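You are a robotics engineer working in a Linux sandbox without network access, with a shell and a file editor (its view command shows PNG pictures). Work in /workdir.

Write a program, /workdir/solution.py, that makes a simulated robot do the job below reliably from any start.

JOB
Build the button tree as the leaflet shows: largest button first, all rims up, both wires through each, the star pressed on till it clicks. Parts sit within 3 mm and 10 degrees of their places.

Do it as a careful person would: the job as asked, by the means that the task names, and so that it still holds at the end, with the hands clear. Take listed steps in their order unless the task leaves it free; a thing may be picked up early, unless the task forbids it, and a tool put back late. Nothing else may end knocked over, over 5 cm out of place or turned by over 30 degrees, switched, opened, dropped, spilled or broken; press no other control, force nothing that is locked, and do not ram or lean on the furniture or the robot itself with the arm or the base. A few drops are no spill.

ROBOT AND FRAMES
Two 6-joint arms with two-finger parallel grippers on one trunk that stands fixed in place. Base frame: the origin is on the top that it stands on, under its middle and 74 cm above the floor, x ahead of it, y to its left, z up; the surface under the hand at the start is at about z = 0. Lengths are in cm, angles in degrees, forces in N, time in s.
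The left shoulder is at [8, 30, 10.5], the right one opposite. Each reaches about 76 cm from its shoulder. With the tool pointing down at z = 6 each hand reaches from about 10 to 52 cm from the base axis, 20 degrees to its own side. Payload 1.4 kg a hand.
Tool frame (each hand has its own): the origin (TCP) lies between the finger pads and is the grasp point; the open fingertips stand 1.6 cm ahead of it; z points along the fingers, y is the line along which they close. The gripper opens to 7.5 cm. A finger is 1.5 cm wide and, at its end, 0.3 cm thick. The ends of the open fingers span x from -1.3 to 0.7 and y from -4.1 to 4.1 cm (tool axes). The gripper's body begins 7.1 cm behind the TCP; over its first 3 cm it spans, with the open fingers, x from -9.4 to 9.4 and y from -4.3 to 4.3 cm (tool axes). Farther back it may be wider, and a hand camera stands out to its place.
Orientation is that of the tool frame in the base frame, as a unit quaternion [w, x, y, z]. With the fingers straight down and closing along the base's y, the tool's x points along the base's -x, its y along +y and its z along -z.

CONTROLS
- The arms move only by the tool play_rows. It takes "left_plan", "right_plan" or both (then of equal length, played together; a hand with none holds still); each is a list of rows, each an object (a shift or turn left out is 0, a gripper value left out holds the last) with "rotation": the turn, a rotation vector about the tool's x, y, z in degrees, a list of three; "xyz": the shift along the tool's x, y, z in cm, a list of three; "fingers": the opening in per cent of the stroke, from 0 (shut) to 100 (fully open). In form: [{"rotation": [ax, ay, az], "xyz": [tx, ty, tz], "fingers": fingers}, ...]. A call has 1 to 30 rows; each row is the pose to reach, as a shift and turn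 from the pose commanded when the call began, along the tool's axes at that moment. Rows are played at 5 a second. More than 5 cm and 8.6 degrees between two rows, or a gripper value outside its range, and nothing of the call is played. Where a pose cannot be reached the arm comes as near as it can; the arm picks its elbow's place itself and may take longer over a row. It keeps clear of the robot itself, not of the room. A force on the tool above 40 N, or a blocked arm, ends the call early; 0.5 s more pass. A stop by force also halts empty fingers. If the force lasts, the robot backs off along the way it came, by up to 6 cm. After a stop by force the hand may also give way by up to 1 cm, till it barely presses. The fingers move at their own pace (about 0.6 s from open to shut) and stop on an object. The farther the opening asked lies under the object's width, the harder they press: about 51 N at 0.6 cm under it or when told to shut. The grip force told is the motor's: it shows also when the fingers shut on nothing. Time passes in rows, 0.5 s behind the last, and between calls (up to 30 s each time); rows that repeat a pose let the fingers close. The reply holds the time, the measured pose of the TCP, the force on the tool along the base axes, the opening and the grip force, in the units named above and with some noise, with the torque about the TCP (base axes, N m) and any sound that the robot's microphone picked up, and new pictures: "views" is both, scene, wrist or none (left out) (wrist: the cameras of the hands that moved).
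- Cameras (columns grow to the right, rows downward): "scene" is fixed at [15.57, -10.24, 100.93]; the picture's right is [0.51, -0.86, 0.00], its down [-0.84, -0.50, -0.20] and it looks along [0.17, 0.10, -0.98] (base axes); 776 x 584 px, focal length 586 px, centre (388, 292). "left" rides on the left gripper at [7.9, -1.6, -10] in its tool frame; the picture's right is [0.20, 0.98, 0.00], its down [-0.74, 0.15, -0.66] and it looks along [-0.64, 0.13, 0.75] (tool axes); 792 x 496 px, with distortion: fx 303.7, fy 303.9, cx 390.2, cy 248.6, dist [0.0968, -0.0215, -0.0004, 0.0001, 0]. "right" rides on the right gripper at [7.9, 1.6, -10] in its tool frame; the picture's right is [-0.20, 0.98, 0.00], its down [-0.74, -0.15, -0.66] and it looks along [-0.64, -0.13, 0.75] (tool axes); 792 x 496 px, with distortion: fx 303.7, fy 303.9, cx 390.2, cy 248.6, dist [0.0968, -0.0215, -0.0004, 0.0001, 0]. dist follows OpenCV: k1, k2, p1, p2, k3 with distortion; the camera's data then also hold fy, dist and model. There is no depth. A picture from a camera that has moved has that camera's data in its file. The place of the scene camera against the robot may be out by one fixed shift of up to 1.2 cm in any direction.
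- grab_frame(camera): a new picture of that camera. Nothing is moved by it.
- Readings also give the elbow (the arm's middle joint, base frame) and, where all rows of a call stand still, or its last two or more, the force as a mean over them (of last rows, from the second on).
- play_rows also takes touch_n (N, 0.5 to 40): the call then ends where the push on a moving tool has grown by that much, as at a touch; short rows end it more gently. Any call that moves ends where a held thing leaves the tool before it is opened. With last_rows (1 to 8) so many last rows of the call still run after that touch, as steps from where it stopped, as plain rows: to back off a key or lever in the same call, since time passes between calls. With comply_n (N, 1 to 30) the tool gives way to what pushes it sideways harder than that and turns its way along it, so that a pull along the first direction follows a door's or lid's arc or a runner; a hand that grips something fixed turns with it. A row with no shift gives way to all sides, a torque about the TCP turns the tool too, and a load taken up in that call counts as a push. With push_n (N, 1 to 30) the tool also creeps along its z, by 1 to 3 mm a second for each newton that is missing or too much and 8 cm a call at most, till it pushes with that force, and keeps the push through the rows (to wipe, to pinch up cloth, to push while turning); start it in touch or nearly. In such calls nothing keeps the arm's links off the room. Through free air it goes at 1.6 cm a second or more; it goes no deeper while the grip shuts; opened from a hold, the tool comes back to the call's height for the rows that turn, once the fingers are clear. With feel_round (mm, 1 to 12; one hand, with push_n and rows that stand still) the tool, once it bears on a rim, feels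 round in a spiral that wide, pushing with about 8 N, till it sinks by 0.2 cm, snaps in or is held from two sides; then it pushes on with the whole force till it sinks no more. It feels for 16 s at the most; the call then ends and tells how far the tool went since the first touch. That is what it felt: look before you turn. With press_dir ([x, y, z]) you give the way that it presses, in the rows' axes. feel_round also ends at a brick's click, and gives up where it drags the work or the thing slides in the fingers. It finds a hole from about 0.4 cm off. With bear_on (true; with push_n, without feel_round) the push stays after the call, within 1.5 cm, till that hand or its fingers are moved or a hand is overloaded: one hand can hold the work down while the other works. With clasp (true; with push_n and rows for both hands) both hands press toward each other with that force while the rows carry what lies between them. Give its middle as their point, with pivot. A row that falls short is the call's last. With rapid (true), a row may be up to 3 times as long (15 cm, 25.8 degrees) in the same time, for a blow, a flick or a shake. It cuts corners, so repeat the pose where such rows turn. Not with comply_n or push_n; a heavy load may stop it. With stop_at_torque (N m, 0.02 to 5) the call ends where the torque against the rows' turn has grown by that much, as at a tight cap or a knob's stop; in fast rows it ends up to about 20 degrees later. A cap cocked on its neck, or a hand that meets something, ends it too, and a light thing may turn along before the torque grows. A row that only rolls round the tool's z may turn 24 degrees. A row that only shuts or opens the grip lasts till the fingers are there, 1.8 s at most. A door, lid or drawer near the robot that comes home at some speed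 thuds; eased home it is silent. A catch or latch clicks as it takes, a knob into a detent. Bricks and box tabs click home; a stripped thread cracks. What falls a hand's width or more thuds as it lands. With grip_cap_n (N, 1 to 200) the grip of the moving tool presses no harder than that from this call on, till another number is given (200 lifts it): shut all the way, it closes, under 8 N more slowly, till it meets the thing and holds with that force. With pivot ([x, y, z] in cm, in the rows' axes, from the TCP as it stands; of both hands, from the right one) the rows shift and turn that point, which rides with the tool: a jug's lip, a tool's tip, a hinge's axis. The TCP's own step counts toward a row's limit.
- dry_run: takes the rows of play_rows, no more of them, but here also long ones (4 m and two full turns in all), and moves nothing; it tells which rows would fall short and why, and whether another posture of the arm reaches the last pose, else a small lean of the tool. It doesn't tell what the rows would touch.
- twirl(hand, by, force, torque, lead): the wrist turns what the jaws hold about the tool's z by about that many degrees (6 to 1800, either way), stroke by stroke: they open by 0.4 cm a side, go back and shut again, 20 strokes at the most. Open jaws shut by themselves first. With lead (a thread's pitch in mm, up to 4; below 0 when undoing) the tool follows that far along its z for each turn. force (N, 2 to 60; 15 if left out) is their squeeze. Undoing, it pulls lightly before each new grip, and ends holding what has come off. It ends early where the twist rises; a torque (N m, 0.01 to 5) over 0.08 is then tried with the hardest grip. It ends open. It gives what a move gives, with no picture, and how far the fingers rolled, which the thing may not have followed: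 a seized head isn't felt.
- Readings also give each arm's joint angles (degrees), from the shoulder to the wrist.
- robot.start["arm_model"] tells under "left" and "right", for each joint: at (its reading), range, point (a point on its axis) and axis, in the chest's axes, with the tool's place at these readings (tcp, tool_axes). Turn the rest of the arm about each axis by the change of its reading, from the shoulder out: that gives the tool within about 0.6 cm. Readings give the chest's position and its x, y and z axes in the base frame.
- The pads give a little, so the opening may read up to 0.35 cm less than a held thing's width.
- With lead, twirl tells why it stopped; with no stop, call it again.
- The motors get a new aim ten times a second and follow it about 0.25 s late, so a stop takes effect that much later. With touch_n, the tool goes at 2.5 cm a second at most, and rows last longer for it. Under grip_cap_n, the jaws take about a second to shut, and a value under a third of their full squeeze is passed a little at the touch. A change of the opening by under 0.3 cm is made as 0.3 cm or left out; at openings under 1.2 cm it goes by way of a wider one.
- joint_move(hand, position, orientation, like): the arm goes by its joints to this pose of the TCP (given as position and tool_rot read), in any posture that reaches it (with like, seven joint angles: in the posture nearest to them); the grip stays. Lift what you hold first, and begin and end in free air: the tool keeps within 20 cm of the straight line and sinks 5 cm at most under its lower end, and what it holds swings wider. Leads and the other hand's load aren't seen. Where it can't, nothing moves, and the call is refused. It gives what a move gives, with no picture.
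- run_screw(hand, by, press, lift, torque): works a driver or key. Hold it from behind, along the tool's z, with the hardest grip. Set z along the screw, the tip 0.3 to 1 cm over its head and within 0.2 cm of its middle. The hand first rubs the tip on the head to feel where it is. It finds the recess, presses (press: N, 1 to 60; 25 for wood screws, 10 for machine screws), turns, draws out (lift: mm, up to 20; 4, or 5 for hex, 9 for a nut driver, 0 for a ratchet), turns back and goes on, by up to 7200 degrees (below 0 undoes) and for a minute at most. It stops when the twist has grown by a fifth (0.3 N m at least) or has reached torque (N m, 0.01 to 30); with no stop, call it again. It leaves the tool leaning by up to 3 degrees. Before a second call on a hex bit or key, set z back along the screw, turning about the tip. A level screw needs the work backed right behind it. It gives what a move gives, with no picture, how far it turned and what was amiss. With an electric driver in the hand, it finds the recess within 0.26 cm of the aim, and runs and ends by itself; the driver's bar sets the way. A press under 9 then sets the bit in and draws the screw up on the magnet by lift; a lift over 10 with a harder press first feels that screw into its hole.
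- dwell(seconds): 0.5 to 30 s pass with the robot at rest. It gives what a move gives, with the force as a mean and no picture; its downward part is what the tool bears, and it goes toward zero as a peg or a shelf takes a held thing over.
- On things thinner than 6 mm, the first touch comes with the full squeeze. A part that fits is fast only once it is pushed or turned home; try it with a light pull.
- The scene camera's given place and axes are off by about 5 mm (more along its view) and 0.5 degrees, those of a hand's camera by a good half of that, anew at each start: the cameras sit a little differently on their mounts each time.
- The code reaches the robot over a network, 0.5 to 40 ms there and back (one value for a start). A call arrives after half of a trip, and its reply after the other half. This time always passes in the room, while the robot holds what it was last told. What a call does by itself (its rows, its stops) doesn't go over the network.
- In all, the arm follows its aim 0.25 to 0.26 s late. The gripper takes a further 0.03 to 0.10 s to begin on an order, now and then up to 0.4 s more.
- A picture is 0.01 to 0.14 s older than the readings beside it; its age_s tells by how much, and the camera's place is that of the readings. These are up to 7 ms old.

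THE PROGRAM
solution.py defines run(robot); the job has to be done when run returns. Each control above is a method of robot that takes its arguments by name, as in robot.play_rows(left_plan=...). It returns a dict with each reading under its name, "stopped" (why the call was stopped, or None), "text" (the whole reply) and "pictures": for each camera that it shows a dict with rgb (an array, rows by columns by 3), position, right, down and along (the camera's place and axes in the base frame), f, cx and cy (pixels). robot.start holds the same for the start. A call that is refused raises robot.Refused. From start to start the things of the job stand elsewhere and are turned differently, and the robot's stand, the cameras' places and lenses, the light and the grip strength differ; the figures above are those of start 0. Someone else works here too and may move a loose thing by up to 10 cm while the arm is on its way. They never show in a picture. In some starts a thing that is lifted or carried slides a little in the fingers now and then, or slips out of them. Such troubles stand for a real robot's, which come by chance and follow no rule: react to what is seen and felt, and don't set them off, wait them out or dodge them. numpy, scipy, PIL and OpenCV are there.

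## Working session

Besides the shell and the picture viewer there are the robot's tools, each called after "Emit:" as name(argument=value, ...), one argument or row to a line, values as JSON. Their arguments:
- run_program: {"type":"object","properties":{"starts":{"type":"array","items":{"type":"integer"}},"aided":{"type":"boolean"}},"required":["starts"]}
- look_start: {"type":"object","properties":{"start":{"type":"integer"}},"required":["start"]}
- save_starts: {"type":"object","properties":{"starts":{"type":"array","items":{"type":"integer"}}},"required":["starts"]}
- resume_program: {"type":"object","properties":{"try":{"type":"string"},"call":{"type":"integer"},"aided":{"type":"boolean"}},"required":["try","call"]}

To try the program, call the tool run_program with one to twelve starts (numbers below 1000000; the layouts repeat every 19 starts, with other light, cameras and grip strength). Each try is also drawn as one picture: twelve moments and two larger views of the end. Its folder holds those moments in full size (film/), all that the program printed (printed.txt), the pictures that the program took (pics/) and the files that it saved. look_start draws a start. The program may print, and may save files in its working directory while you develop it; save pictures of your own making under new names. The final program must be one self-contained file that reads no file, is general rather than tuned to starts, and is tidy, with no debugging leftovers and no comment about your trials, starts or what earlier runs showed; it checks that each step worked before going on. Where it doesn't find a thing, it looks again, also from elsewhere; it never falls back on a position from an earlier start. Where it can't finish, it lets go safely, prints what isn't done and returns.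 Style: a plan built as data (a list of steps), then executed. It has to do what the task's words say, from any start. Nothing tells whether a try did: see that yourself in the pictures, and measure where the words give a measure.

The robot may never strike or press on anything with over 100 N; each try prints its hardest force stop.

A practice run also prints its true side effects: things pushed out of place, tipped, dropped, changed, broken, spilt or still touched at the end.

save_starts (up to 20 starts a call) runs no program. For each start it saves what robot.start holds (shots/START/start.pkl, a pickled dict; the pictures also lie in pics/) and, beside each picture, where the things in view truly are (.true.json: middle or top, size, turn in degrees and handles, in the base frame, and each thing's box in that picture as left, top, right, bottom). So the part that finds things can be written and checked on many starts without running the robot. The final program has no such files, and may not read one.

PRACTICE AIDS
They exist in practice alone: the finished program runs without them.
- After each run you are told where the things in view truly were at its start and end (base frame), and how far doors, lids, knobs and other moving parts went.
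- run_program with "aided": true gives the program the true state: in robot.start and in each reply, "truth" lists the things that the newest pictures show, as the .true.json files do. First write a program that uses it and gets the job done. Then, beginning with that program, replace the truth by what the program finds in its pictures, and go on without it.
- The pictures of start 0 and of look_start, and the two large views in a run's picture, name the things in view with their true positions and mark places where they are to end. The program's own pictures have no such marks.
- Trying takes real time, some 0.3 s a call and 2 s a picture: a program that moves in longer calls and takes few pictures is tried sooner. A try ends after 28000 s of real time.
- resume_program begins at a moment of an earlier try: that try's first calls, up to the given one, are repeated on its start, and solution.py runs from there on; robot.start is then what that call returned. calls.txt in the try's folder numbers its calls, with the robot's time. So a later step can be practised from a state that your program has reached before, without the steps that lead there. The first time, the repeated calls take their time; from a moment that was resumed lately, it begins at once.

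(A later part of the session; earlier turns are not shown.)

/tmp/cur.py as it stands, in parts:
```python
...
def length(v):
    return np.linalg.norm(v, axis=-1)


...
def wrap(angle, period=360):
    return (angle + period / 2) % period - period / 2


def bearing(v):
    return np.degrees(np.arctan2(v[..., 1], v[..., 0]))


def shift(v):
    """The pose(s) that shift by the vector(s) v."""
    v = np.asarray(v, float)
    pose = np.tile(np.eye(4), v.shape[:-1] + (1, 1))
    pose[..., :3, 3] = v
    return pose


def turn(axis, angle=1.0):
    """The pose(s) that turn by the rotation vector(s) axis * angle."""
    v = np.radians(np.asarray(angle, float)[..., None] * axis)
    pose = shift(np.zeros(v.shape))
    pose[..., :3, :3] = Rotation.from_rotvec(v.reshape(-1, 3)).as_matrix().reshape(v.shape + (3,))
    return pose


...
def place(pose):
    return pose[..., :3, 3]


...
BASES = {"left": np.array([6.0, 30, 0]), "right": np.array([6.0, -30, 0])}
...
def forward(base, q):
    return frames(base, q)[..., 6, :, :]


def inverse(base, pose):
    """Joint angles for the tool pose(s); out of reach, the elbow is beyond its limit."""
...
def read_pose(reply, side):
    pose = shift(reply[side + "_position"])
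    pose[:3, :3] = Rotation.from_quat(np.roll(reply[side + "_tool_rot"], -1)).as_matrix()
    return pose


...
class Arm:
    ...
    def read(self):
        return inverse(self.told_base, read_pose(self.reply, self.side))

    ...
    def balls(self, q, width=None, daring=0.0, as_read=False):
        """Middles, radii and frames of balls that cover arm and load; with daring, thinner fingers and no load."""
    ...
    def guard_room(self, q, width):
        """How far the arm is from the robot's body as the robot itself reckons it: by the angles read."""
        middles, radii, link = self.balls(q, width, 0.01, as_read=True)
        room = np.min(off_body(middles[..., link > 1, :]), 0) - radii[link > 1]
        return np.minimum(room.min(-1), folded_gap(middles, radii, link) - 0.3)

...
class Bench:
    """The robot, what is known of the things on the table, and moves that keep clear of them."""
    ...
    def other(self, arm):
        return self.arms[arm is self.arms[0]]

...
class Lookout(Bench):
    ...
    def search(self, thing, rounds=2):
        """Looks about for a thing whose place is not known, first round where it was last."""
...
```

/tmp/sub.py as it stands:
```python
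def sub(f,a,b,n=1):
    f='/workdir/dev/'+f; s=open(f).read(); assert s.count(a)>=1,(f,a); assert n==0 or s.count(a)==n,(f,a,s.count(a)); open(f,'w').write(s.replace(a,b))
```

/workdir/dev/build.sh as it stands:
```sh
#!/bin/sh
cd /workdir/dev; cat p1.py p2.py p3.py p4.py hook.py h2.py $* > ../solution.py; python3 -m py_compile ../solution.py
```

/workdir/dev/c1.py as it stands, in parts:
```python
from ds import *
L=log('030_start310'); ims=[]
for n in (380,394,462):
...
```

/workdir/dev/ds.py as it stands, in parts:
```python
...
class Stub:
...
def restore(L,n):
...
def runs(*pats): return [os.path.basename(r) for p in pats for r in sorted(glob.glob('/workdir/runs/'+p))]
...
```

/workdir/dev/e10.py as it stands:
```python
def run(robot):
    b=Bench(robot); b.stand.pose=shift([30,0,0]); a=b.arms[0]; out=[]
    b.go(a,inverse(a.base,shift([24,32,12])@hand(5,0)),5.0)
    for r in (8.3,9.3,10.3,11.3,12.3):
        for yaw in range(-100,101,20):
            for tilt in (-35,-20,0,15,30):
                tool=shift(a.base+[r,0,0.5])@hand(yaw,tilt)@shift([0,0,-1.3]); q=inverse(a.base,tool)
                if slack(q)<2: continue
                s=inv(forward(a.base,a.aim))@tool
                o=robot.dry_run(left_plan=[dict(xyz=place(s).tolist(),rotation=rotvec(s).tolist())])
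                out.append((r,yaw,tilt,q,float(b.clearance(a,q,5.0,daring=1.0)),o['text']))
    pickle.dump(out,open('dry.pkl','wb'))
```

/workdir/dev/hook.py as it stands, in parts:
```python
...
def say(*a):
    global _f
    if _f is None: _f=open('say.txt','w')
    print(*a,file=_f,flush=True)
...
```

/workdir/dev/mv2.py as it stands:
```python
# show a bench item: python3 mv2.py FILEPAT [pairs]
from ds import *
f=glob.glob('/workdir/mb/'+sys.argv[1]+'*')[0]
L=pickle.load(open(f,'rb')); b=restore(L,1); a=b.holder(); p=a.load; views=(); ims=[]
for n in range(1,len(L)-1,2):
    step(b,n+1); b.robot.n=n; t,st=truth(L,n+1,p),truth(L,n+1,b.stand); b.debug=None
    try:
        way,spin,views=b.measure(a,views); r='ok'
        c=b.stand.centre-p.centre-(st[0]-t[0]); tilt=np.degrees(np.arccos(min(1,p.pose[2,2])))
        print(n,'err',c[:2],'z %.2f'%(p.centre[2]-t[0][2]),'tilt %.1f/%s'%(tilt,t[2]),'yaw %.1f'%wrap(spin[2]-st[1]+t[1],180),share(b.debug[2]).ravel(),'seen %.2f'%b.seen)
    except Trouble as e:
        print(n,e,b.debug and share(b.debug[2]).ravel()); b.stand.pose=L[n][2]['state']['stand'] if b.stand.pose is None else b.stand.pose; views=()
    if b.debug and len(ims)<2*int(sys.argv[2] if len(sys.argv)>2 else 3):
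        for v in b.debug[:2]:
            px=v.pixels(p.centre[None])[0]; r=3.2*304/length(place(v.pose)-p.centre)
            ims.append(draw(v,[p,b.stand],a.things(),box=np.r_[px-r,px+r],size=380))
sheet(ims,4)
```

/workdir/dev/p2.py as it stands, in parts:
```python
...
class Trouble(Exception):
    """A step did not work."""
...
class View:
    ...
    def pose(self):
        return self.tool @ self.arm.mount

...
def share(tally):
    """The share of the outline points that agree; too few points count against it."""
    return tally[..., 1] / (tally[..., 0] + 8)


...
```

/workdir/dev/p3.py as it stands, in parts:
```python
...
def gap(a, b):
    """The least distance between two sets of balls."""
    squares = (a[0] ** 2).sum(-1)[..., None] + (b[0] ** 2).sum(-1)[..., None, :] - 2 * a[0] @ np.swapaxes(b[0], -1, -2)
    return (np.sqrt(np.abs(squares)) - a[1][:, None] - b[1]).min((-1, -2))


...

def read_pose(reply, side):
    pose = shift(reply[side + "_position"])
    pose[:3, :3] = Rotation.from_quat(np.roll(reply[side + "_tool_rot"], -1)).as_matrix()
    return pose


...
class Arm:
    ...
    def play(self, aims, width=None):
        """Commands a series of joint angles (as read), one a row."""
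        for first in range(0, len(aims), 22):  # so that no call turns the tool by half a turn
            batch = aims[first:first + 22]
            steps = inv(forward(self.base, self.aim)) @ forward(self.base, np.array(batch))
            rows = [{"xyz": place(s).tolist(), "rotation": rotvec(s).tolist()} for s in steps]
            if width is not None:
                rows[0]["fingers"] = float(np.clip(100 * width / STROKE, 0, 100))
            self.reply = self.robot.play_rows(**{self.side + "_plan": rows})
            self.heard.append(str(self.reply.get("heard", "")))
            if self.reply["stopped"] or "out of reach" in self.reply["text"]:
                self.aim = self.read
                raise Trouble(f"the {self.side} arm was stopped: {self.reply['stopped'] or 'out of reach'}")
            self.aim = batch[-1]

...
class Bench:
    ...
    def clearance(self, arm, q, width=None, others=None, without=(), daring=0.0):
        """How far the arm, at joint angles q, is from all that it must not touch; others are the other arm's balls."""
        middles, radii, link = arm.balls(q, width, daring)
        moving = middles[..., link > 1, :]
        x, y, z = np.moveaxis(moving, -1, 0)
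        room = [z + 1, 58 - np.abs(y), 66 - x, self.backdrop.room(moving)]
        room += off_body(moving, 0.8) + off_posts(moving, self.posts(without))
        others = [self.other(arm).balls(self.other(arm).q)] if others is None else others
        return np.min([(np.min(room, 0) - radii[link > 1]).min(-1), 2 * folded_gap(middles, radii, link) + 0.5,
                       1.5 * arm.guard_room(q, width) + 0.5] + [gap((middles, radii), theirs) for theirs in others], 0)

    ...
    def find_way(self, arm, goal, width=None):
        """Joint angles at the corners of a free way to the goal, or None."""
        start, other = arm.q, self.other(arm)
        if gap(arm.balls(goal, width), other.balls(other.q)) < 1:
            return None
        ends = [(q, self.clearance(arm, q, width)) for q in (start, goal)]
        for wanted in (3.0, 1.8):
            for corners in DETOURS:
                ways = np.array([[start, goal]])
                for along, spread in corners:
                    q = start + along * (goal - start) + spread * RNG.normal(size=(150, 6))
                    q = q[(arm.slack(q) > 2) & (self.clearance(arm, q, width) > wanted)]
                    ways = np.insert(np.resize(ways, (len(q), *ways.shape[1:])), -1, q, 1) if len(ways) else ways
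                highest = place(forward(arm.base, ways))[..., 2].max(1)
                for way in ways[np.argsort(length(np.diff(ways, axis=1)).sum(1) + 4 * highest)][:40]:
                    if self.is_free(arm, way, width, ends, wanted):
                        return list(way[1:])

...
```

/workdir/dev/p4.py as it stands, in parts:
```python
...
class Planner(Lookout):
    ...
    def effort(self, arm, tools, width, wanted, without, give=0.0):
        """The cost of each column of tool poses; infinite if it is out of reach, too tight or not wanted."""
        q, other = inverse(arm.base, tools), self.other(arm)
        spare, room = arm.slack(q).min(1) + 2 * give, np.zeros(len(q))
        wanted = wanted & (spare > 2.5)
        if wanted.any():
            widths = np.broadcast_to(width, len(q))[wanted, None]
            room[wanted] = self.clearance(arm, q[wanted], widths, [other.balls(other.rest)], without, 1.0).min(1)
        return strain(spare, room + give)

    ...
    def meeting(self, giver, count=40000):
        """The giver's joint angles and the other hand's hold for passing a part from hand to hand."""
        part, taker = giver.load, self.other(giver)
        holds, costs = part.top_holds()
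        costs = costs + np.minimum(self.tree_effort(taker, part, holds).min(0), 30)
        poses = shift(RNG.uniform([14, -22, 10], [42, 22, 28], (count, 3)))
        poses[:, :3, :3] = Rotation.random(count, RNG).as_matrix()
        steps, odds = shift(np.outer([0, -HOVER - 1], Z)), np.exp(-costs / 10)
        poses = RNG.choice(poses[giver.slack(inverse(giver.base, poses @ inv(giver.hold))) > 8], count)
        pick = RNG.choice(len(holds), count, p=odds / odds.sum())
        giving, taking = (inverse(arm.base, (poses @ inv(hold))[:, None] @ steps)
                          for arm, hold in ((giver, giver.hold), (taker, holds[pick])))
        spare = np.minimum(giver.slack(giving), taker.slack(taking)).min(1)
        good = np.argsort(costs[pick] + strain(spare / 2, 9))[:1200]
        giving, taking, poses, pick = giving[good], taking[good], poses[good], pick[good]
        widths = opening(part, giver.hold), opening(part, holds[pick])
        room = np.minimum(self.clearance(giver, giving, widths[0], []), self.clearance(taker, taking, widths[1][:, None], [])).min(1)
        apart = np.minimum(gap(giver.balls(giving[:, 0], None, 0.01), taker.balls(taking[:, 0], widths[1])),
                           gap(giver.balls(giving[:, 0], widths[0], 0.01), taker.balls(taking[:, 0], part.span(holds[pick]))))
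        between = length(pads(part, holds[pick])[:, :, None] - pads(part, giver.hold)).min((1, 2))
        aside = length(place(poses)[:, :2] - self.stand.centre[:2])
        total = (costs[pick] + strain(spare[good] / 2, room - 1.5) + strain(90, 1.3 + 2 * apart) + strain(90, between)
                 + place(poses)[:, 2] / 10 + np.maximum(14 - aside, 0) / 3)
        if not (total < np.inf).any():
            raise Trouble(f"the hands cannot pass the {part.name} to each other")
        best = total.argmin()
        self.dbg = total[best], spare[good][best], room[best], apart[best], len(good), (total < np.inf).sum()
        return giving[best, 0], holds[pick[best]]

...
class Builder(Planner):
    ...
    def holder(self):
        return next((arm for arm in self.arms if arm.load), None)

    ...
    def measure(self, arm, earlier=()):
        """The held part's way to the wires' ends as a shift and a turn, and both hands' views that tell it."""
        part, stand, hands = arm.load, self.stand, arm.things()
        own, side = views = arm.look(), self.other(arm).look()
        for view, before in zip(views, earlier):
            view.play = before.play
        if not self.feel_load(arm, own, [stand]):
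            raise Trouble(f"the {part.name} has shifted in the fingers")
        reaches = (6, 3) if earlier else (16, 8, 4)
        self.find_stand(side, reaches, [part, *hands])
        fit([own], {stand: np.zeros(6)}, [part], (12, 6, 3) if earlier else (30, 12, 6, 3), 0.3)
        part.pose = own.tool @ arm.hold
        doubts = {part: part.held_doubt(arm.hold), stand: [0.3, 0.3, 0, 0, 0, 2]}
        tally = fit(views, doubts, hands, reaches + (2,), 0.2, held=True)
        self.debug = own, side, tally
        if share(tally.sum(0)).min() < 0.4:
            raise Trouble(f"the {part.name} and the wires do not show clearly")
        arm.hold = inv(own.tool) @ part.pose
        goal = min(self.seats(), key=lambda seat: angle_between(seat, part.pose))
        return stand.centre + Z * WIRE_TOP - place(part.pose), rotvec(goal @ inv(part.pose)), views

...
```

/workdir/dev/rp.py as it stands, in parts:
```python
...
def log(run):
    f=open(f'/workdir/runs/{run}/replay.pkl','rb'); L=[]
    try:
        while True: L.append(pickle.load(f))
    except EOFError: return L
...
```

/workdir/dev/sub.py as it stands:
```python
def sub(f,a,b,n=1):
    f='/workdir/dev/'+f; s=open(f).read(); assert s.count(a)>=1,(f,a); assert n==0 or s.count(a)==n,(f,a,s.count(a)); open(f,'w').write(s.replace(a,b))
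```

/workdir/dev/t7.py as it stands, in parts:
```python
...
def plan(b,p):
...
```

```bash
cd /workdir/dev; export OMP_NUM_THREADS=1; python3 - <<'E'
from sub import sub
sub('p4.py',"        if share(tally.sum(0)).min() < 0.4:\n            raise Trouble(f\"the {part.name} and the wires","        if share(np.array([tally[0], tally.sum(0)])).min() < 0.4:\n            raise Trouble(f\"the {part.name} and the wires")
sub('mv2.py',"'seen %.2f'%b.seen)","'seen %.2f'%b.seen,'yaw part %.1f stand %.1f'%(wrap(bearing(p.pose[:3,0])-t[1],180),wrap(bearing(b.stand.pose[:3,0])-st[1],180)))")
E
for k in 030_start308_184 029_start225_381 030_start306_322 024_start203_441 030_start309_503 023_start132_478 029_start226_1249; do echo $k; python3 mv2.py $k 9 2>&1 | cut -c1-130; done
```

```text
030_start308_184
1 err [-0.03  0.06] z 0.08 tilt 2.0/1 yaw -5.7 [0.58 0.73 0.64 0.89] seen 0.56 yaw part 5.6 stand -0.1
3 err [0.03 0.  ] z 0.07 tilt 1.8/1 yaw -5.7 [0.59 0.8  0.58 0.89] seen 0.56 yaw part 5.4 stand -0.2
5 err [0.07 0.03] z 0.03 tilt 1.0/1 yaw -1.8 [0.7  0.79 0.61 0.89] seen 0.65 yaw part 1.4 stand -0.4
7 err [ 0.1  -0.06] z -0.07 tilt 1.7/1 yaw -6.1 [0.57 0.8  0.46 0.88] seen 0.55 yaw part 5.8 stand -0.3
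9 err [0.05 0.04] z -0.06 tilt 2.5/1 yaw -3.9 [0.57 0.75 0.53 0.84] seen 0.53 yaw part 3.5 stand -0.4
029_start225_381
1 err [-0.24 -0.02] z -0.04 tilt 0.6/1 yaw 1.4 [0.82 0.68 0.52 0.68] seen 0.81 yaw part -1.5 stand -0.2
3 err [-0.05 -0.  ] z 0.08 tilt 0.9/1 yaw 0.4 [0.82 0.6  0.55 0.73] seen 0.79 yaw part -1.3 stand -0.8
5 err [0.03 0.01] z 0.11 tilt 1.1/1 yaw 0.3 [0.83 0.58 0.42 0.71] seen 0.81 yaw part -1.1 stand -0.8
7 err [0.03 0.  ] z 0.13 tilt 1.1/1 yaw 0.3 [0.82 0.58 0.62 0.72] seen 0.81 yaw part -0.9 stand -0.6
9 err [0.04 0.07] z 0.17 tilt 1.0/1 yaw -1.6 [0.8  0.56 0.55 0.72] seen 0.80 yaw part 0.7 stand -0.9
11 err [-0.02  0.07] z 0.14 tilt 0.9/1 yaw -1.7 [0.81 0.53 0.59 0.74] seen 0.81 yaw part 0.9 stand -0.8
13 err [0.04 0.02] z 0.10 tilt 1.5/1 yaw -12.6 [0.8  0.56 0.7  0.71] seen 0.79 yaw part 12.5 stand -0.1
030_start306_322
1 err [-0.08 -0.07] z 0.02 tilt 2.4/1 yaw 3.0 [0.87 0.8  0.58 0.67] seen 0.83 yaw part -2.5 stand 0.5
3 err [-0.09 -0.08] z -0.10 tilt 1.5/2 yaw 5.1 [0.9  0.83 0.51 0.74] seen 0.90 yaw part -4.4 stand 0.7
5 err [ 0.02 -0.05] z -0.14 tilt 0.3/2 yaw 5.8 [0.82 0.82 0.65 0.75] seen 0.82 yaw part -4.3 stand 1.5
7 err [-0.   -0.09] z -0.09 tilt 0.9/2 yaw 6.4 [0.82 0.78 0.65 0.77] seen 0.82 yaw part -4.2 stand 2.2
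024_start203_441
1 err [-0.07 -0.03] z 0.04 tilt 1.5/1 yaw 2.5 [0.88 0.76 0.47 0.57] seen 0.88 yaw part -1.7 stand 0.8
3 err [-0.01 -0.08] z -0.06 tilt 0.5/1 yaw 2.0 [0.85 0.77 0.45 0.63] seen 0.85 yaw part -1.4 stand 0.6
5 err [-0.1  -0.15] z -0.05 tilt 1.0/1 yaw 4.0 [0.82 0.78 0.39 0.73] seen 0.83 yaw part -3.4 stand 0.6
7 err [-0.22 -0.22] z -0.12 tilt 0.5/1 yaw 3.9 [0.83 0.79 0.49 0.73] seen 0.84 yaw part -3.6 stand 0.3
9 err [-0.19 -0.13] z -0.12 tilt 0.6/1 yaw 2.1 [0.82 0.78 0.42 0.75] seen 0.82 yaw part -2.1 stand -0.0
11 err [-0.08 -0.04] z -0.07 tilt 0.7/1 yaw 2.3 [0.82 0.8  0.46 0.76] seen 0.83 yaw part -2.2 stand 0.1
13 err [-0.16 -0.1 ] z -0.13 tilt 0.7/0 yaw 2.2 [0.82 0.81 0.57 0.77] seen 0.84 yaw part -2.3 stand -0.1
15 err [-0.05 -0.02] z -0.06 tilt 1.1/1 yaw 2.3 [0.77 0.78 0.56 0.76] seen 0.81 yaw part -2.3 stand 0.1
030_start309_503
1 err [-0.01  0.04] z -0.34 tilt 5.2/4 yaw -1.0 [0.79 0.78 0.68 0.76] seen 0.69 yaw part 0.1 stand -0.8
3 err [-0.01  0.04] z -0.42 tilt 1.3/1 yaw -0.6 [0.83 0.81 0.79 0.79] seen 0.87 yaw part -0.2 stand -0.9
5 err [ 0.05 -0.05] z -0.48 tilt 0.7/0 yaw -1.2 [0.77 0.85 0.55 0.77] seen 0.83 yaw part 0.2 stand -1.0
7 err [ 0.   -0.06] z -0.45 tilt 0.7/0 yaw -0.9 [0.8  0.85 0.61 0.77] seen 0.84 yaw part 0.2 stand -0.7
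9 err [-0.03  0.02] z -0.47 tilt 1.4/1 yaw -1.2 [0.83 0.79 0.67 0.78] seen 0.87 yaw part 0.4 stand -0.8
11 err [0. 0.] z -0.38 tilt 0.7/1 yaw -1.8 [0.79 0.85 0.83 0.78] seen 0.84 yaw part 0.7 stand -1.1
13 err [0.06 0.01] z -0.44 tilt 0.8/1 yaw -2.2 [0.81 0.87 0.84 0.74] seen 0.86 yaw part 0.8 stand -1.4
023_start132_478
1 err [-0.05 -0.01] z -0.36 tilt 3.2/4 yaw 1.1 [0.87 0.76 0.7  0.81] seen 0.86 yaw part 0.3 stand 1.4
3 err [-0.02  0.03] z -0.38 tilt 1.2/1 yaw 3.1 [0.86 0.78 0.7  0.83] seen 0.86 yaw part -0.4 stand 2.7
5 err [-0.04  0.04] z -0.44 tilt 1.3/1 yaw 3.7 [0.85 0.79 0.71 0.82] seen 0.87 yaw part 0.1 stand 3.8
7 err [0.02 0.06] z -0.40 tilt 1.4/1 yaw 4.7 [0.86 0.8  0.72 0.8 ] seen 0.86 yaw part -0.8 stand 3.9
9 err [-0.06  0.09] z -0.45 tilt 1.4/1 yaw 4.5 [0.84 0.82 0.76 0.82] seen 0.87 yaw part -0.7 stand 3.8
029_start226_1249
1 err [0.01 0.  ] z -0.46 tilt 2.7/2 yaw -0.6 [0.81 0.81 0.64 0.68] seen 0.84 yaw part 0.7 stand 0.2
3 err [ 0.05 -0.04] z -0.46 tilt 1.0/1 yaw -0.0 [0.84 0.79 0.76 0.72] seen 0.80 yaw part 0.4 stand 0.4
5 err [0.01 0.04] z -0.45 tilt 1.5/1 yaw -0.2 [0.81 0.79 0.72 0.73] seen 0.78 yaw part 0.5 stand 0.4
7 err [-0.01  0.04] z -0.45 tilt 1.5/1 yaw -0.3 [0.82 0.79 0.7  0.72] seen 0.78 yaw part 0.7 stand 0.3
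9 err [-0.01 -0.05] z -0.40 tilt 1.6/1 yaw -0.7 [0.81 0.77 0.78 0.7 ] seen 0.79 yaw part 0.8 stand 0.1
```

```bash
cd /workdir/dev; export OMP_NUM_THREADS=1; python3 - <<'E'
from sub import sub
sub('p4.py',"stand: [0.3, 0.3, 0, 0, 0, 2]}","stand: [0.3, 0.3, 0, 0, 0, 0.8]}")
E
n=0; for k in 030_start308_184 030_start306_322 024_start203_441; do python3 mv2.py $k 2 >/dev/null; cp /tmp/m.png /tmp/m_$n.png; n=$((n+1)); done; python3 - <<'E'
import cv2,numpy as np
I=[cv2.imread(f'/tmp/m_{k}.png') for k in range(3)]; w=min(i.shape[1] for i in I)
cv2.imwrite('/tmp/m.png',np.vstack([i[:,:w] for i in I]))
E
```

```text
(no output)
```

View /tmp/m.png

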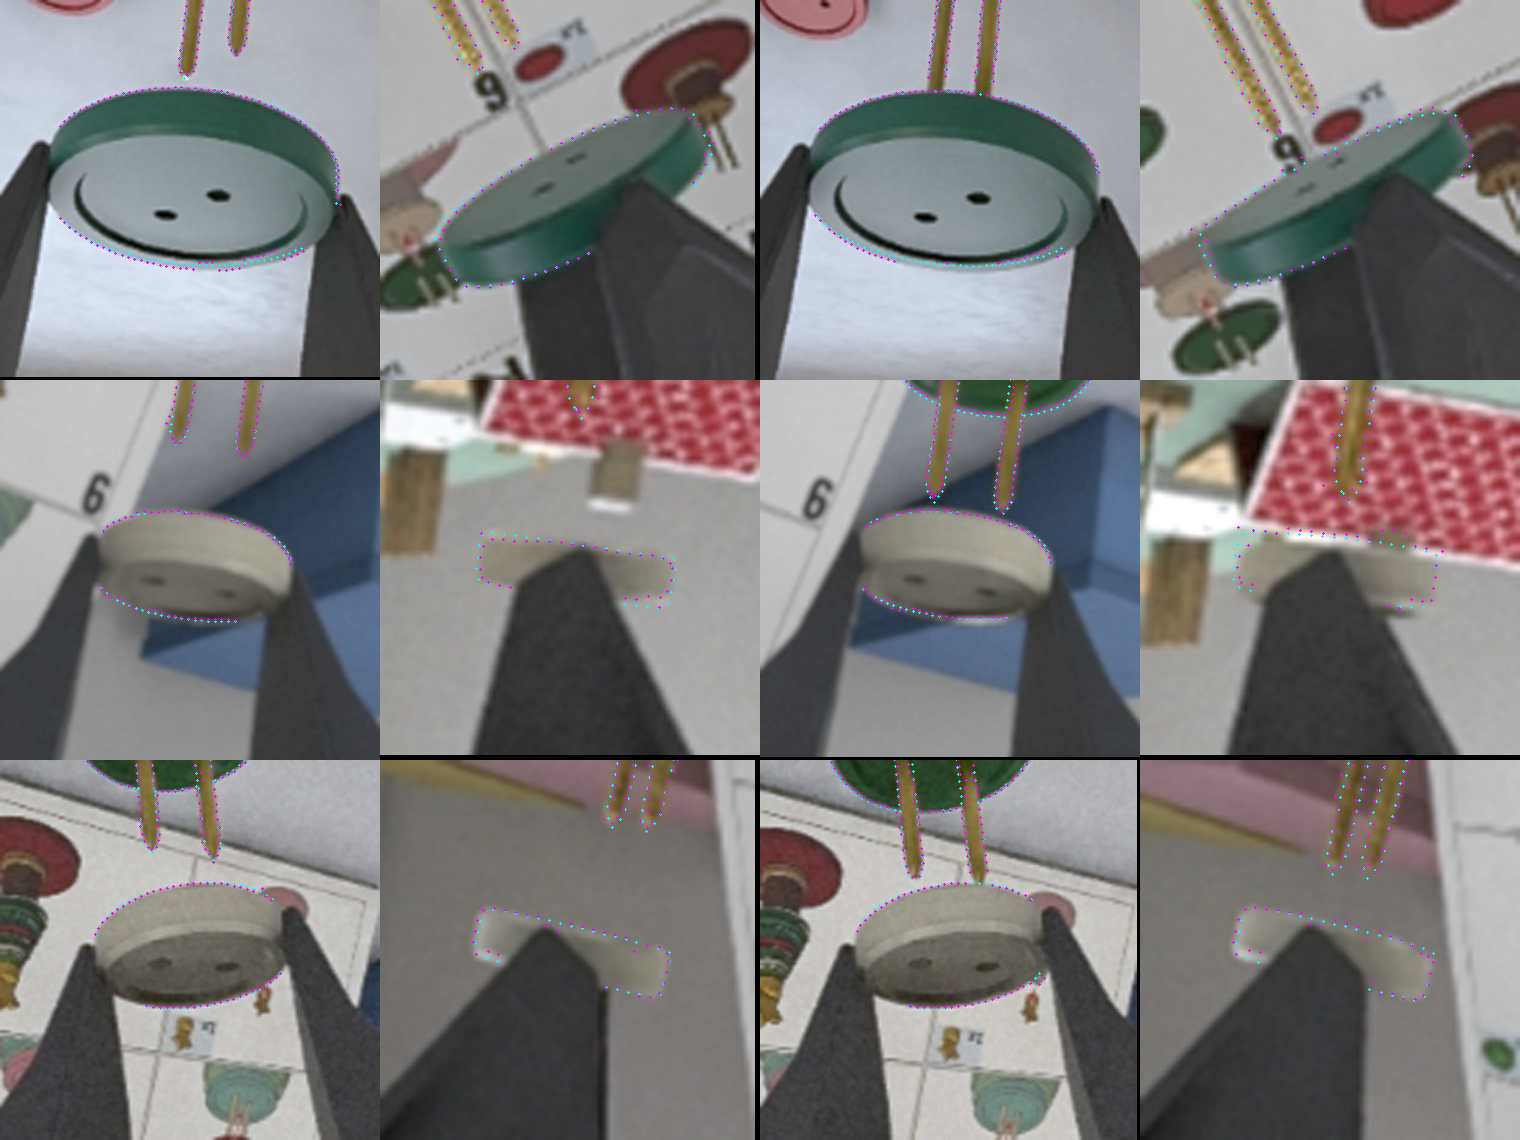

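```bash
cd /workdir/dev; export OMP_NUM_THREADS=1; grep -h -B2 "out of reach" /workdir/runs/030_start3{04,10,12}/say.txt | cut -c1-220; python3 - <<'E'
from ds import *
for r in ('030_start304','030_start310','030_start312'):
    L=log(r)
    for n,e in enumerate(L):
        if 'out of reach' in e[2].get('text',''):
            side='left' if 'left_plan' in e[1] else 'right'
            t=e[2]['text']; i=t.find('out of reach')
            print(r,n,side,len(e[1][side+'_plan']),t[max(0,i-200):i+200].replace('\n',' | '))
            print('  from',inverse(BASES[side],read_pose(L[n-1][2],side)).round() if side+'_position' in L[n-1][2] else L[n-1][0],'to',inverse(BASES[side],read_pose(e[2],side)).round())
E
```

```text
[177s #115-140 cpu1.4] thread 
   #163 true way [0. 0.] z 7.7 yaw -1 tilt 6 F [ 2.5 -5.6 -0.5] 
[197s #164] let_go TROUBLE the left arm was stopped: out of reach
--
[132s #95-95 cpu0.2] pin_stand stand: e[0.26 0.09] z-0.00 yaw e-0 n4
[132s #96-96 cpu0.0] feel_load True seen 0.86 hold [0.62 0.01 1.71] w 5.14 tilt 0.8 5.3 cm button: e[-0.24  0.12] z4.88 yaw e1 truth (array([14.7, 19.8,  4.9]), 105.0, 1)
[140s #100] approach TROUBLE the right arm was stopped: out of reach
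[140s #100-100 cpu0.0] recover 
[140s #101-101 cpu0.0] feel_load True seen 0.92 hold [0.59 0.01 1.76] w 5.14 tilt 4.3 5.3 cm button: e[-0.05  0.11] z13.74 yaw e1 truth (array([14.7, 18.3, 13.7]), 86.0, 5)
[142s #102] approach TROUBLE the left arm was stopped: out of reach
--
[431s #411-420 cpu0.1] close_in 3.2 cm button right w 4.97 at [30.14 -7.82  1.77] tilt 25 q [ 39.   9.  31.  34.  18. -46.] 3.2 cm button: e[0.09 0.25] z0.08 yaw e1 F [-2.2 -1.5 -0.2]
[435s #423-423 cpu0.0] feel_load True seen 0.90 hold [ 0.34 -0.03  1.89] w 3.07 tilt 0.3 3.2 cm button: e[0.25 0.32] z4.34 yaw e-1 truth (array([30. , -7.7,  4.7]), -63.0, 0)
[440s #424] approach TROUBLE the left arm was stopped: out of reach
030_start304 164 left 1  [0.83, -1.36, 0.12] | left_wrist_torque: [0.0, 0.01, 0.03] | left_width: 7.1 | left_grasp_force: 0.0 | left_joint angles: [49.2, 2.4, 0.0, 111.6, 33.3, 75.9, -18.9] | left_elbow: [8.0, 27.69, 36.89] | left hand out of reach, approached as far as the arm can: row 1 (row 1: the arm can't take that pose from this posture; short by 0.0 cm and 4.0 degrees) | right_position: [16.23, -4.51, 14.03] | right_tool_rot: [0.
  from [-49.   2.  22.  34. -14.  19.] to [-49.   2.  22.  33. -14.  19.]
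030_start310 100 right 22 .2, -1.7] | right_wrist_torque: [-0.05, 0.01, 0.05] | right_width: 5.14 | right_grasp_force: 58.7 | right_joint angles: [77.3, 40.5, 0.0, 43.1, 72.0, 64.9, -56.4] | right_elbow: [10.2, -11.3, 30.62] | right hand out of reach, approached as far as the arm can: row 5 (row 5: the arm would meet the other arm; short by 3.3 cm and 7.0 degrees) | right joints allow a turn about the tool's z of: [40.0, -60.0] | chest po
  from grab_frame to [ 77.  41. -47.  72.  25. -57.]
030_start310 102 left 9 orce: [0.6, -0.1, 0.2] | left_wrist_torque: [0.04, 0.0, 0.01] | left_width: 7.5 | left_grasp_force: 0.1 | left_joint angles: [6.9, 0.4, 0.0, 110.5, 64.2, 36.9, -86.5] | left_elbow: [8.19, 29.7, 36.9] | left hand out of reach, approached as far as the arm can: row 1 (row 1: the arm would meet the other arm; short by 0.5 cm and 2.0 degrees) | right_position: [13.52, 20.09, 16.46] | right_tool_rot: [-0.165, 0.895, -
  from grab_frame to [ -7.   0.  20.  64. -53.  87.]
030_start312 424 left 19 : [-3.0, 2.3, -0.7] | left_wrist_torque: [0.07, 0.06, 0.0] | left_width: 7.5 | left_grasp_force: 0.0 | left_joint angles: [29.8, 31.7, 0.0, 65.8, 49.4, 33.5, -38.1] | left_elbow: [19.8, 22.07, 32.99] | left hand out of reach, approached as far as the arm can: row 19 (row 19: the arm would meet the other arm; short by 0.9 cm and 2.0 degrees) | right_position: [30.4, -7.76, 6.31] | right_tool_rot: [0.154, -0.69, 0.
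  from grab_frame to [-30.  32. -24.  50. -56.  38.]
```

```bash
cd /workdir/dev; export OMP_NUM_THREADS=1; grep -B14 -A8 "let_go TROUBLE" /workdir/runs/030_start304/say.txt | cut -c1-200; grep -c "out of reach" /workdir/runs/02[3-9]*/say.txt | grep -v ':0'; cat > guard.py <<'E'
from ds import *
import re
for r in runs(*sys.argv[1:]):
    if 'out of reach' not in open(f'/workdir/runs/{r}/say.txt').read(): continue
    L=log(r); b=Bench(Stub(L)); A={a.side:a for a in b.arms}
    for n,e in enumerate(L):
        t=e[2].get('text','')
        if 'out of reach' in t:
            side='left' if 'left_plan' in e[1] else 'right'; why=re.search(r'as the arm can: (.*)',t).group(1)
            for a in b.arms: a.reply=e[2]
            a=A[side]; o=b.other(a); row=int(re.search(r'row (\d+)',why).group(1)); plan=e[1][side+'_plan']
            # commanded pose of that row, from the end pose
            m=n-1
            while side+'_position' not in L[m][2]: m-=1
            P=read_pose(L[m][2],side); S=lambda r:shift(r['xyz'])@turn(np.array(r['rotation']))
            print(r,n,side,len(plan),why[:110])
            for k in sorted({max(row-2,0),row-1,min(row,len(plan)-1)}):
                q=inverse(a.told_base,P@S(plan[k])); B1=a.balls(q,None,0.01,True); B2=o.balls(o.read,None,0.01,True)
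                D=length(B1[0][:,None]-B2[0])-B1[1][:,None]-B2[1]; i,j=np.unravel_index(D.argmin(),D.shape)
                print('    row',k+1,'gap %.1f'%D.min(),'balls',i-32,j-32,'links',B1[2][i],B2[2][j],'guard %.1f'%a.guard_room(q,None),q.round())
E
python3 guard.py '02[3-9]*' '030*'
```

```text
[149s #99-106 cpu0.1] close_in 5.3 cm button left w 7.1 at [38.23 12.57  1.77] tilt 25 q [-32.  13.  24.  35.  18. -44.] 5.3 cm button: e[ 0.52 -0.06] z-0.16 yaw e2 F [-1.7  1.   2.7]
[152s #109-109 cpu0.0] feel_load True seen 0.87 hold [0.46 0.04 1.74] w 5.19 tilt 0.8 5.3 cm button: e[ 0.35 -0.23] z4.11 yaw e-0 truth (array([38.4, 12.7,  4.6]), -137.0, 0)
[163s #109-115 cpu0.7] approach 
   #117 way [ 0.04 -0.39 -2.03] spin [-2.2 -0.2  3.5] sh [0.63 0.81 0.36 0.84] true way [ 0.  -0.3] z 15.3 yaw 2 tilt 0 F [-1.4  0.8 -0.7] 
   #124 way [-0.03  0.11 -0.77] spin [ 0.4 -0.  -0.5] sh [0.65 0.78 0.63 0.86] true way [0.  0.2] z 14.0 yaw -1 tilt 2 F [-0.1 -0.2 -1.2] 
   #131 way [-0.    0.09 -0.44] spin [-0.3 -0.7 -0.4] sh [0.73 0.77 0.55 0.85] true way [0.  0.1] z 13.7 yaw -1 tilt 2 F [ 0.6 -0.8 -0.3] 
   #134 way [ 0.03  0.03 -0.36] spin [-0.2 -0.2 -0.7] sh [0.68 0.79 0.53 0.85] true way [0.1 0. ] z 13.6 yaw -1 tilt 2 F [ 1.8 -2.   1. ] 
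   #135 true way [0.1 0. ] z 13.3 yaw -1 tilt 2 F [ 1.  -2.1  1.5] 
   #136 true way [0. 0.] z 13.0 yaw -1 tilt 2 F [ 1.3 -1.1  1.5] 
   #137 true way [0. 0.] z 12.9 yaw -1 tilt 2 F [ 1.3 -2.2  1. ] 
   #138 true way [0. 0.] z 12.5 yaw -1 tilt 2 F [ 1.7 -1.1  0.9] 
   #140 way [-0.01 -0.1   0.74] spin [-0.6  0.5  1.3] sh [0.68 0.79 0.49 0.84] true way [0. 0.] z 12.5 yaw -1 tilt 2 F [ 1.7 -1.1  0.9] 
[177s #115-140 cpu1.4] thread 
   #163 true way [0. 0.] z 7.7 yaw -1 tilt 6 F [ 2.5 -5.6 -0.5] 
[197s #164] let_go TROUBLE the left arm was stopped: out of reach
[201s #166-166 cpu0.2] pin_stand stand: e[0.25 0.05] z-0.00 yaw e-2 n4
[229s #180-180 cpu0.3] is_seated True z 7.01 [0.8  0.93 0.78 0.85 0.7  0.93 0.77 0.83] truth (array([28.9,  0.6,  7.4]), 136.0, 0)
[229s #164-180 cpu1.3] recover 
[229s #180-180 cpu0.2] pin_stand stand: e[0.25 0.05] z-0.00 yaw e-3 n4
[234s #184-184 cpu0.2] pin_stand stand: e[0.24 0.05] z-0.00 yaw e-2 n4
[234s #180-184 cpu0.5] hover cost 0.7 left shove None
[243s #184-195 cpu0.1] close_in 4.8 cm button left w 6.59 at [49.73 20.4   1.77] tilt 25 q [-12.  27.   6.  33.   0.  -0.] 4.8 cm button: e[ 0.46 -0.06] z-0.21 yaw e0 F [-0.8  0.1  2.8]
[246s #197-197 cpu0.2] pin_stand stand: e[0.23 0.05] z-0.00 yaw e-2 n4
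/workdir/runs/023_start115/say.txt:1
023_start115 256 right 13 row 13 (row 13: the arm would meet the other arm; short by 1.0 cm and 2.0 degrees)
    row 12 gap 1.6 balls 3 -1 links 1 6 guard 3.1 [ 11.  29. -25.  65.  30. -29.]
    row 13 gap 1.3 balls 3 -1 links 1 6 guard 3.0 [ 12.  30. -26.  65.  31. -30.]
030_start304 164 left 1 row 1 (row 1: the arm can't take that pose from this posture; short by 0.0 cm and 4.0 degrees)
    row 1 gap 4.6 balls -2 -18 links 6 6 guard 3.3 [-49.   2.  22.  34. -14.  19.]
030_start310 100 right 22 row 5 (row 5: the arm would meet the other arm; short by 3.3 cm and 7.0 degrees)
    row 4 gap 2.3 balls -8 4 links 6 1 guard 3.2 [ 77.  41. -49.  73.  24. -56.]
    row 5 gap 3.1 balls -8 5 links 6 1 guard 3.2 [ 78.  37. -50.  73.  21. -49.]
    row 6 gap 3.5 balls -8 6 links 6 2 guard 3.3 [ 79.  34. -50.  73.  18. -42.]
030_start310 102 left 9 row 1 (row 1: the arm would meet the other arm; short by 0.5 cm and 2.0 degrees)
    row 1 gap 2.1 balls 4 -8 links 1 6 guard 2.3 [ -6.   1.  19.  66. -53.  86.]
    row 2 gap 2.0 balls 4 -8 links 1 6 guard 2.3 [ -4.   2.  17.  69. -53.  86.]
030_start312 424 left 19 row 19 (row 19: the arm would meet the other arm; short by 0.9 cm and 2.0 degrees)
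    row 18 gap 2.6 balls -22 12 links 6 3 guard 2.1 [-29.  33. -26.  49. -57.  39.]
    row 19 gap 2.1 balls -22 12 links 6 3 guard 2.1 [-30.  34. -26.  49. -58.  40.]
```

```bash
cd /workdir/dev; export OMP_NUM_THREADS=1; python3 - <<'E'
from sub import sub
sub('p3.py','''def read_pose(reply, side):''','''def arms_gap(*both):
    """The least distance between two arms; the robot wants more room round the upper links."""
    return gap(*((middles, radii + 1.5 * (link < 6)) for middles, radii, link in both))


def read_pose(reply, side):''')
sub('p3.py',"[gap((middles, radii), theirs) for theirs in others]","[arms_gap((middles, radii, link), theirs) for theirs in others]")
sub('p3.py',"        if gap(arm.balls(goal, width), other.balls(other.q)) < 1:","        if arms_gap(arm.balls(goal, width), other.balls(other.q)) < 1:")
sub('p4.py',"""np.minimum(gap(giver.balls(giving[:, 0], None, 0.01), taker.balls(taking[:, 0], widths[1])),
                           gap(""","""np.minimum(arms_gap(giver.balls(giving[:, 0], None, 0.01), taker.balls(taking[:, 0], widths[1])),
                           arms_gap(""")
from ds import *
L=log('030_start304'); S=L[140][2]['state']['arms']['left']; b=restore(L,140); a=b.holder(); aim=a.aim
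for n in range(141,167):
    e=L[n]
    if e[0]!='play_rows': print(n,e[0]); continue
    r=e[1]['left_plan'][-1]; aim=inverse(a.base,forward(a.base,aim)@shift(r['xyz'])@turn(np.array(r['rotation']))); a.reply=e[2]
    print(n,len(e[1]['left_plan']),'aim-read',(aim-a.read).round(1),'pt',place(a.pose@a.hold),'F',a.force)
E
```

```text
141 3 aim-read [ 0.2  0.2  0.  -0.8 -0.2 -0.1] pt [29.25  0.35 11.43] F [ 0.  -1.2  1. ]
142 1 aim-read [ 0.2 -0.  -0.  -0.6 -0.1 -0.2] pt [29.26  0.42 11.27] F [ 2.1 -1.3  0.2]
143 1 aim-read [ 0.2  0.1 -0.1 -0.3 -0.2 -0.1] pt [29.23  0.42 11.31] F [ 2.  -2.1  0.3]
144 3 aim-read [ 0.1  0.  -0.  -0.3  0.1 -0.3] pt [29.26  0.4  10.26] F [ 1.8 -2.7  0.2]
145 1 aim-read [ 0.2 -0.2  0.2 -0.3 -0.1 -0.1] pt [29.26  0.4  10.25] F [ 1.6 -2.5  1.3]
146 1 aim-read [ 0.2 -0.3  0.2 -0.1 -0.2 -0.1] pt [29.25  0.38 10.24] F [ 1.7 -2.7  0.8]
147 1 aim-read [ 0.2  0.  -0.2  0.5  0.  -0.1] pt [29.25  0.39 10.3 ] F [ 1.5 -3.7 -0.2]
148 1 aim-read [ 0.2 -0.1 -0.   0.5 -0.  -0.1] pt [29.25  0.39 10.3 ] F [ 2.2 -3.3  0.1]
149 3 aim-read [ 0.1  0.1 -0.1  0.8  0.3 -0.1] pt [29.25  0.38  9.38] F [ 1.6 -2.4  1.1]
150 1 aim-read [ 0.1 -0.1  0.   0.9  0.4 -0.1] pt [29.25  0.39  9.37] F [ 1.9 -3.4  0.8]
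151 1 aim-read [ 0.1 -0.  -0.   1.2  0.3 -0.1] pt [29.25  0.38  9.38] F [ 0.3 -1.9 -1.3]
152 1 aim-read [ 0.1 -0.2  0.2  1.1  0.4 -0.1] pt [29.26  0.4   9.39] F [ 2.1 -3.1 -1. ]
153 1 aim-read [ 0.2 -0.3  0.3  1.2  0.3 -0.1] pt [29.25  0.39  9.43] F [ 2.3 -4.5 -0.2]
154 3 aim-read [-0.   0.1  0.2  1.5  0.7 -0.1] pt [29.26  0.4   8.47] F [ 1.  -2.8  2.5]
155 1 aim-read [ 0.   0.1  0.2  1.7  0.7 -0.1] pt [29.25  0.4   8.47] F [ 3.1 -4.6  1.1]
156 1 aim-read [ 0.  -0.1  0.4  1.7  0.7 -0.1] pt [29.25  0.41  8.47] F [ 2.4 -4.   0. ]
157 1 aim-read [ 0.2 -0.1  0.3  1.9  0.6  0. ] pt [29.2   0.37  8.45] F [ 2.1 -3.9  0.7]
158 1 aim-read [ 0.2 -0.1  0.2  2.2  0.7  0. ] pt [29.25  0.41  8.45] F [ 2.7 -5.2  0.5]
159 4 aim-read [ 0.1  0.2  0.1  2.5  0.8 -0. ] pt [29.26  0.38  7.42] F [ 1.6 -4.3  1.8]
160 1 aim-read [ 0.1  0.   0.2  2.6  0.8 -0. ] pt [29.26  0.38  7.38] F [ 2.4 -4.2  1. ]
161 1 aim-read [0.1 0.  0.1 3.  0.9 0.1] pt [29.26  0.38  7.36] F [ 1.4 -5.7  0.6]
162 1 aim-read [ 0.1 -0.   0.1  3.2  1.  -0. ] pt [29.27  0.39  7.37] F [ 2.5 -6.2  0.6]
163 1 aim-read [ 0.   0.1 -0.   3.5  1.1 -0.1] pt [29.25  0.41  7.4 ] F [ 2.5 -5.6 -0.5]
164 1 aim-read [ 0.1 -0.   0.   3.9  1.1  0. ] pt [29.31  0.27  7.41] F [ 0.7 -1.6  0.9]
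165 12 aim-read [-0.9  4.9 -6.4  6.   1.5 -0.4] pt [28.71  1.66 16.42] F [-1.6  1.  -1.2]
166 1 aim-read [-1.   4.8 -6.3  5.2  1.5 -0.5] pt [29.05  1.27 16.77] F [-2.2  1.9 -1.5]
```

```bash
cd /workdir/dev; export OMP_NUM_THREADS=1; (time python3 t7.py) > /tmp/t7.txt 2>&1; grep -c '!' /tmp/t7.txt; tail -8 /tmp/t7.txt | cut -c1-200; ./build.sh && echo built
```

```text
0
15 r1 l1 l1 l1# l1 r1 r1 r1H(5,432)#w0.7 5s
16 r1 l1 l1 l1# l1 l1# l1# r1H(6,400)w0.7 6s
17 l1# l1 l1 l1# l1 l1# l1 r1H(6,327)w0.7 7s
18 ? r2# l1 l1# l2 l1# l2 r1H(5,607)#w0.7 6s

real	1m5.575s
user	2m0.864s
sys	0m7.651s
built
```

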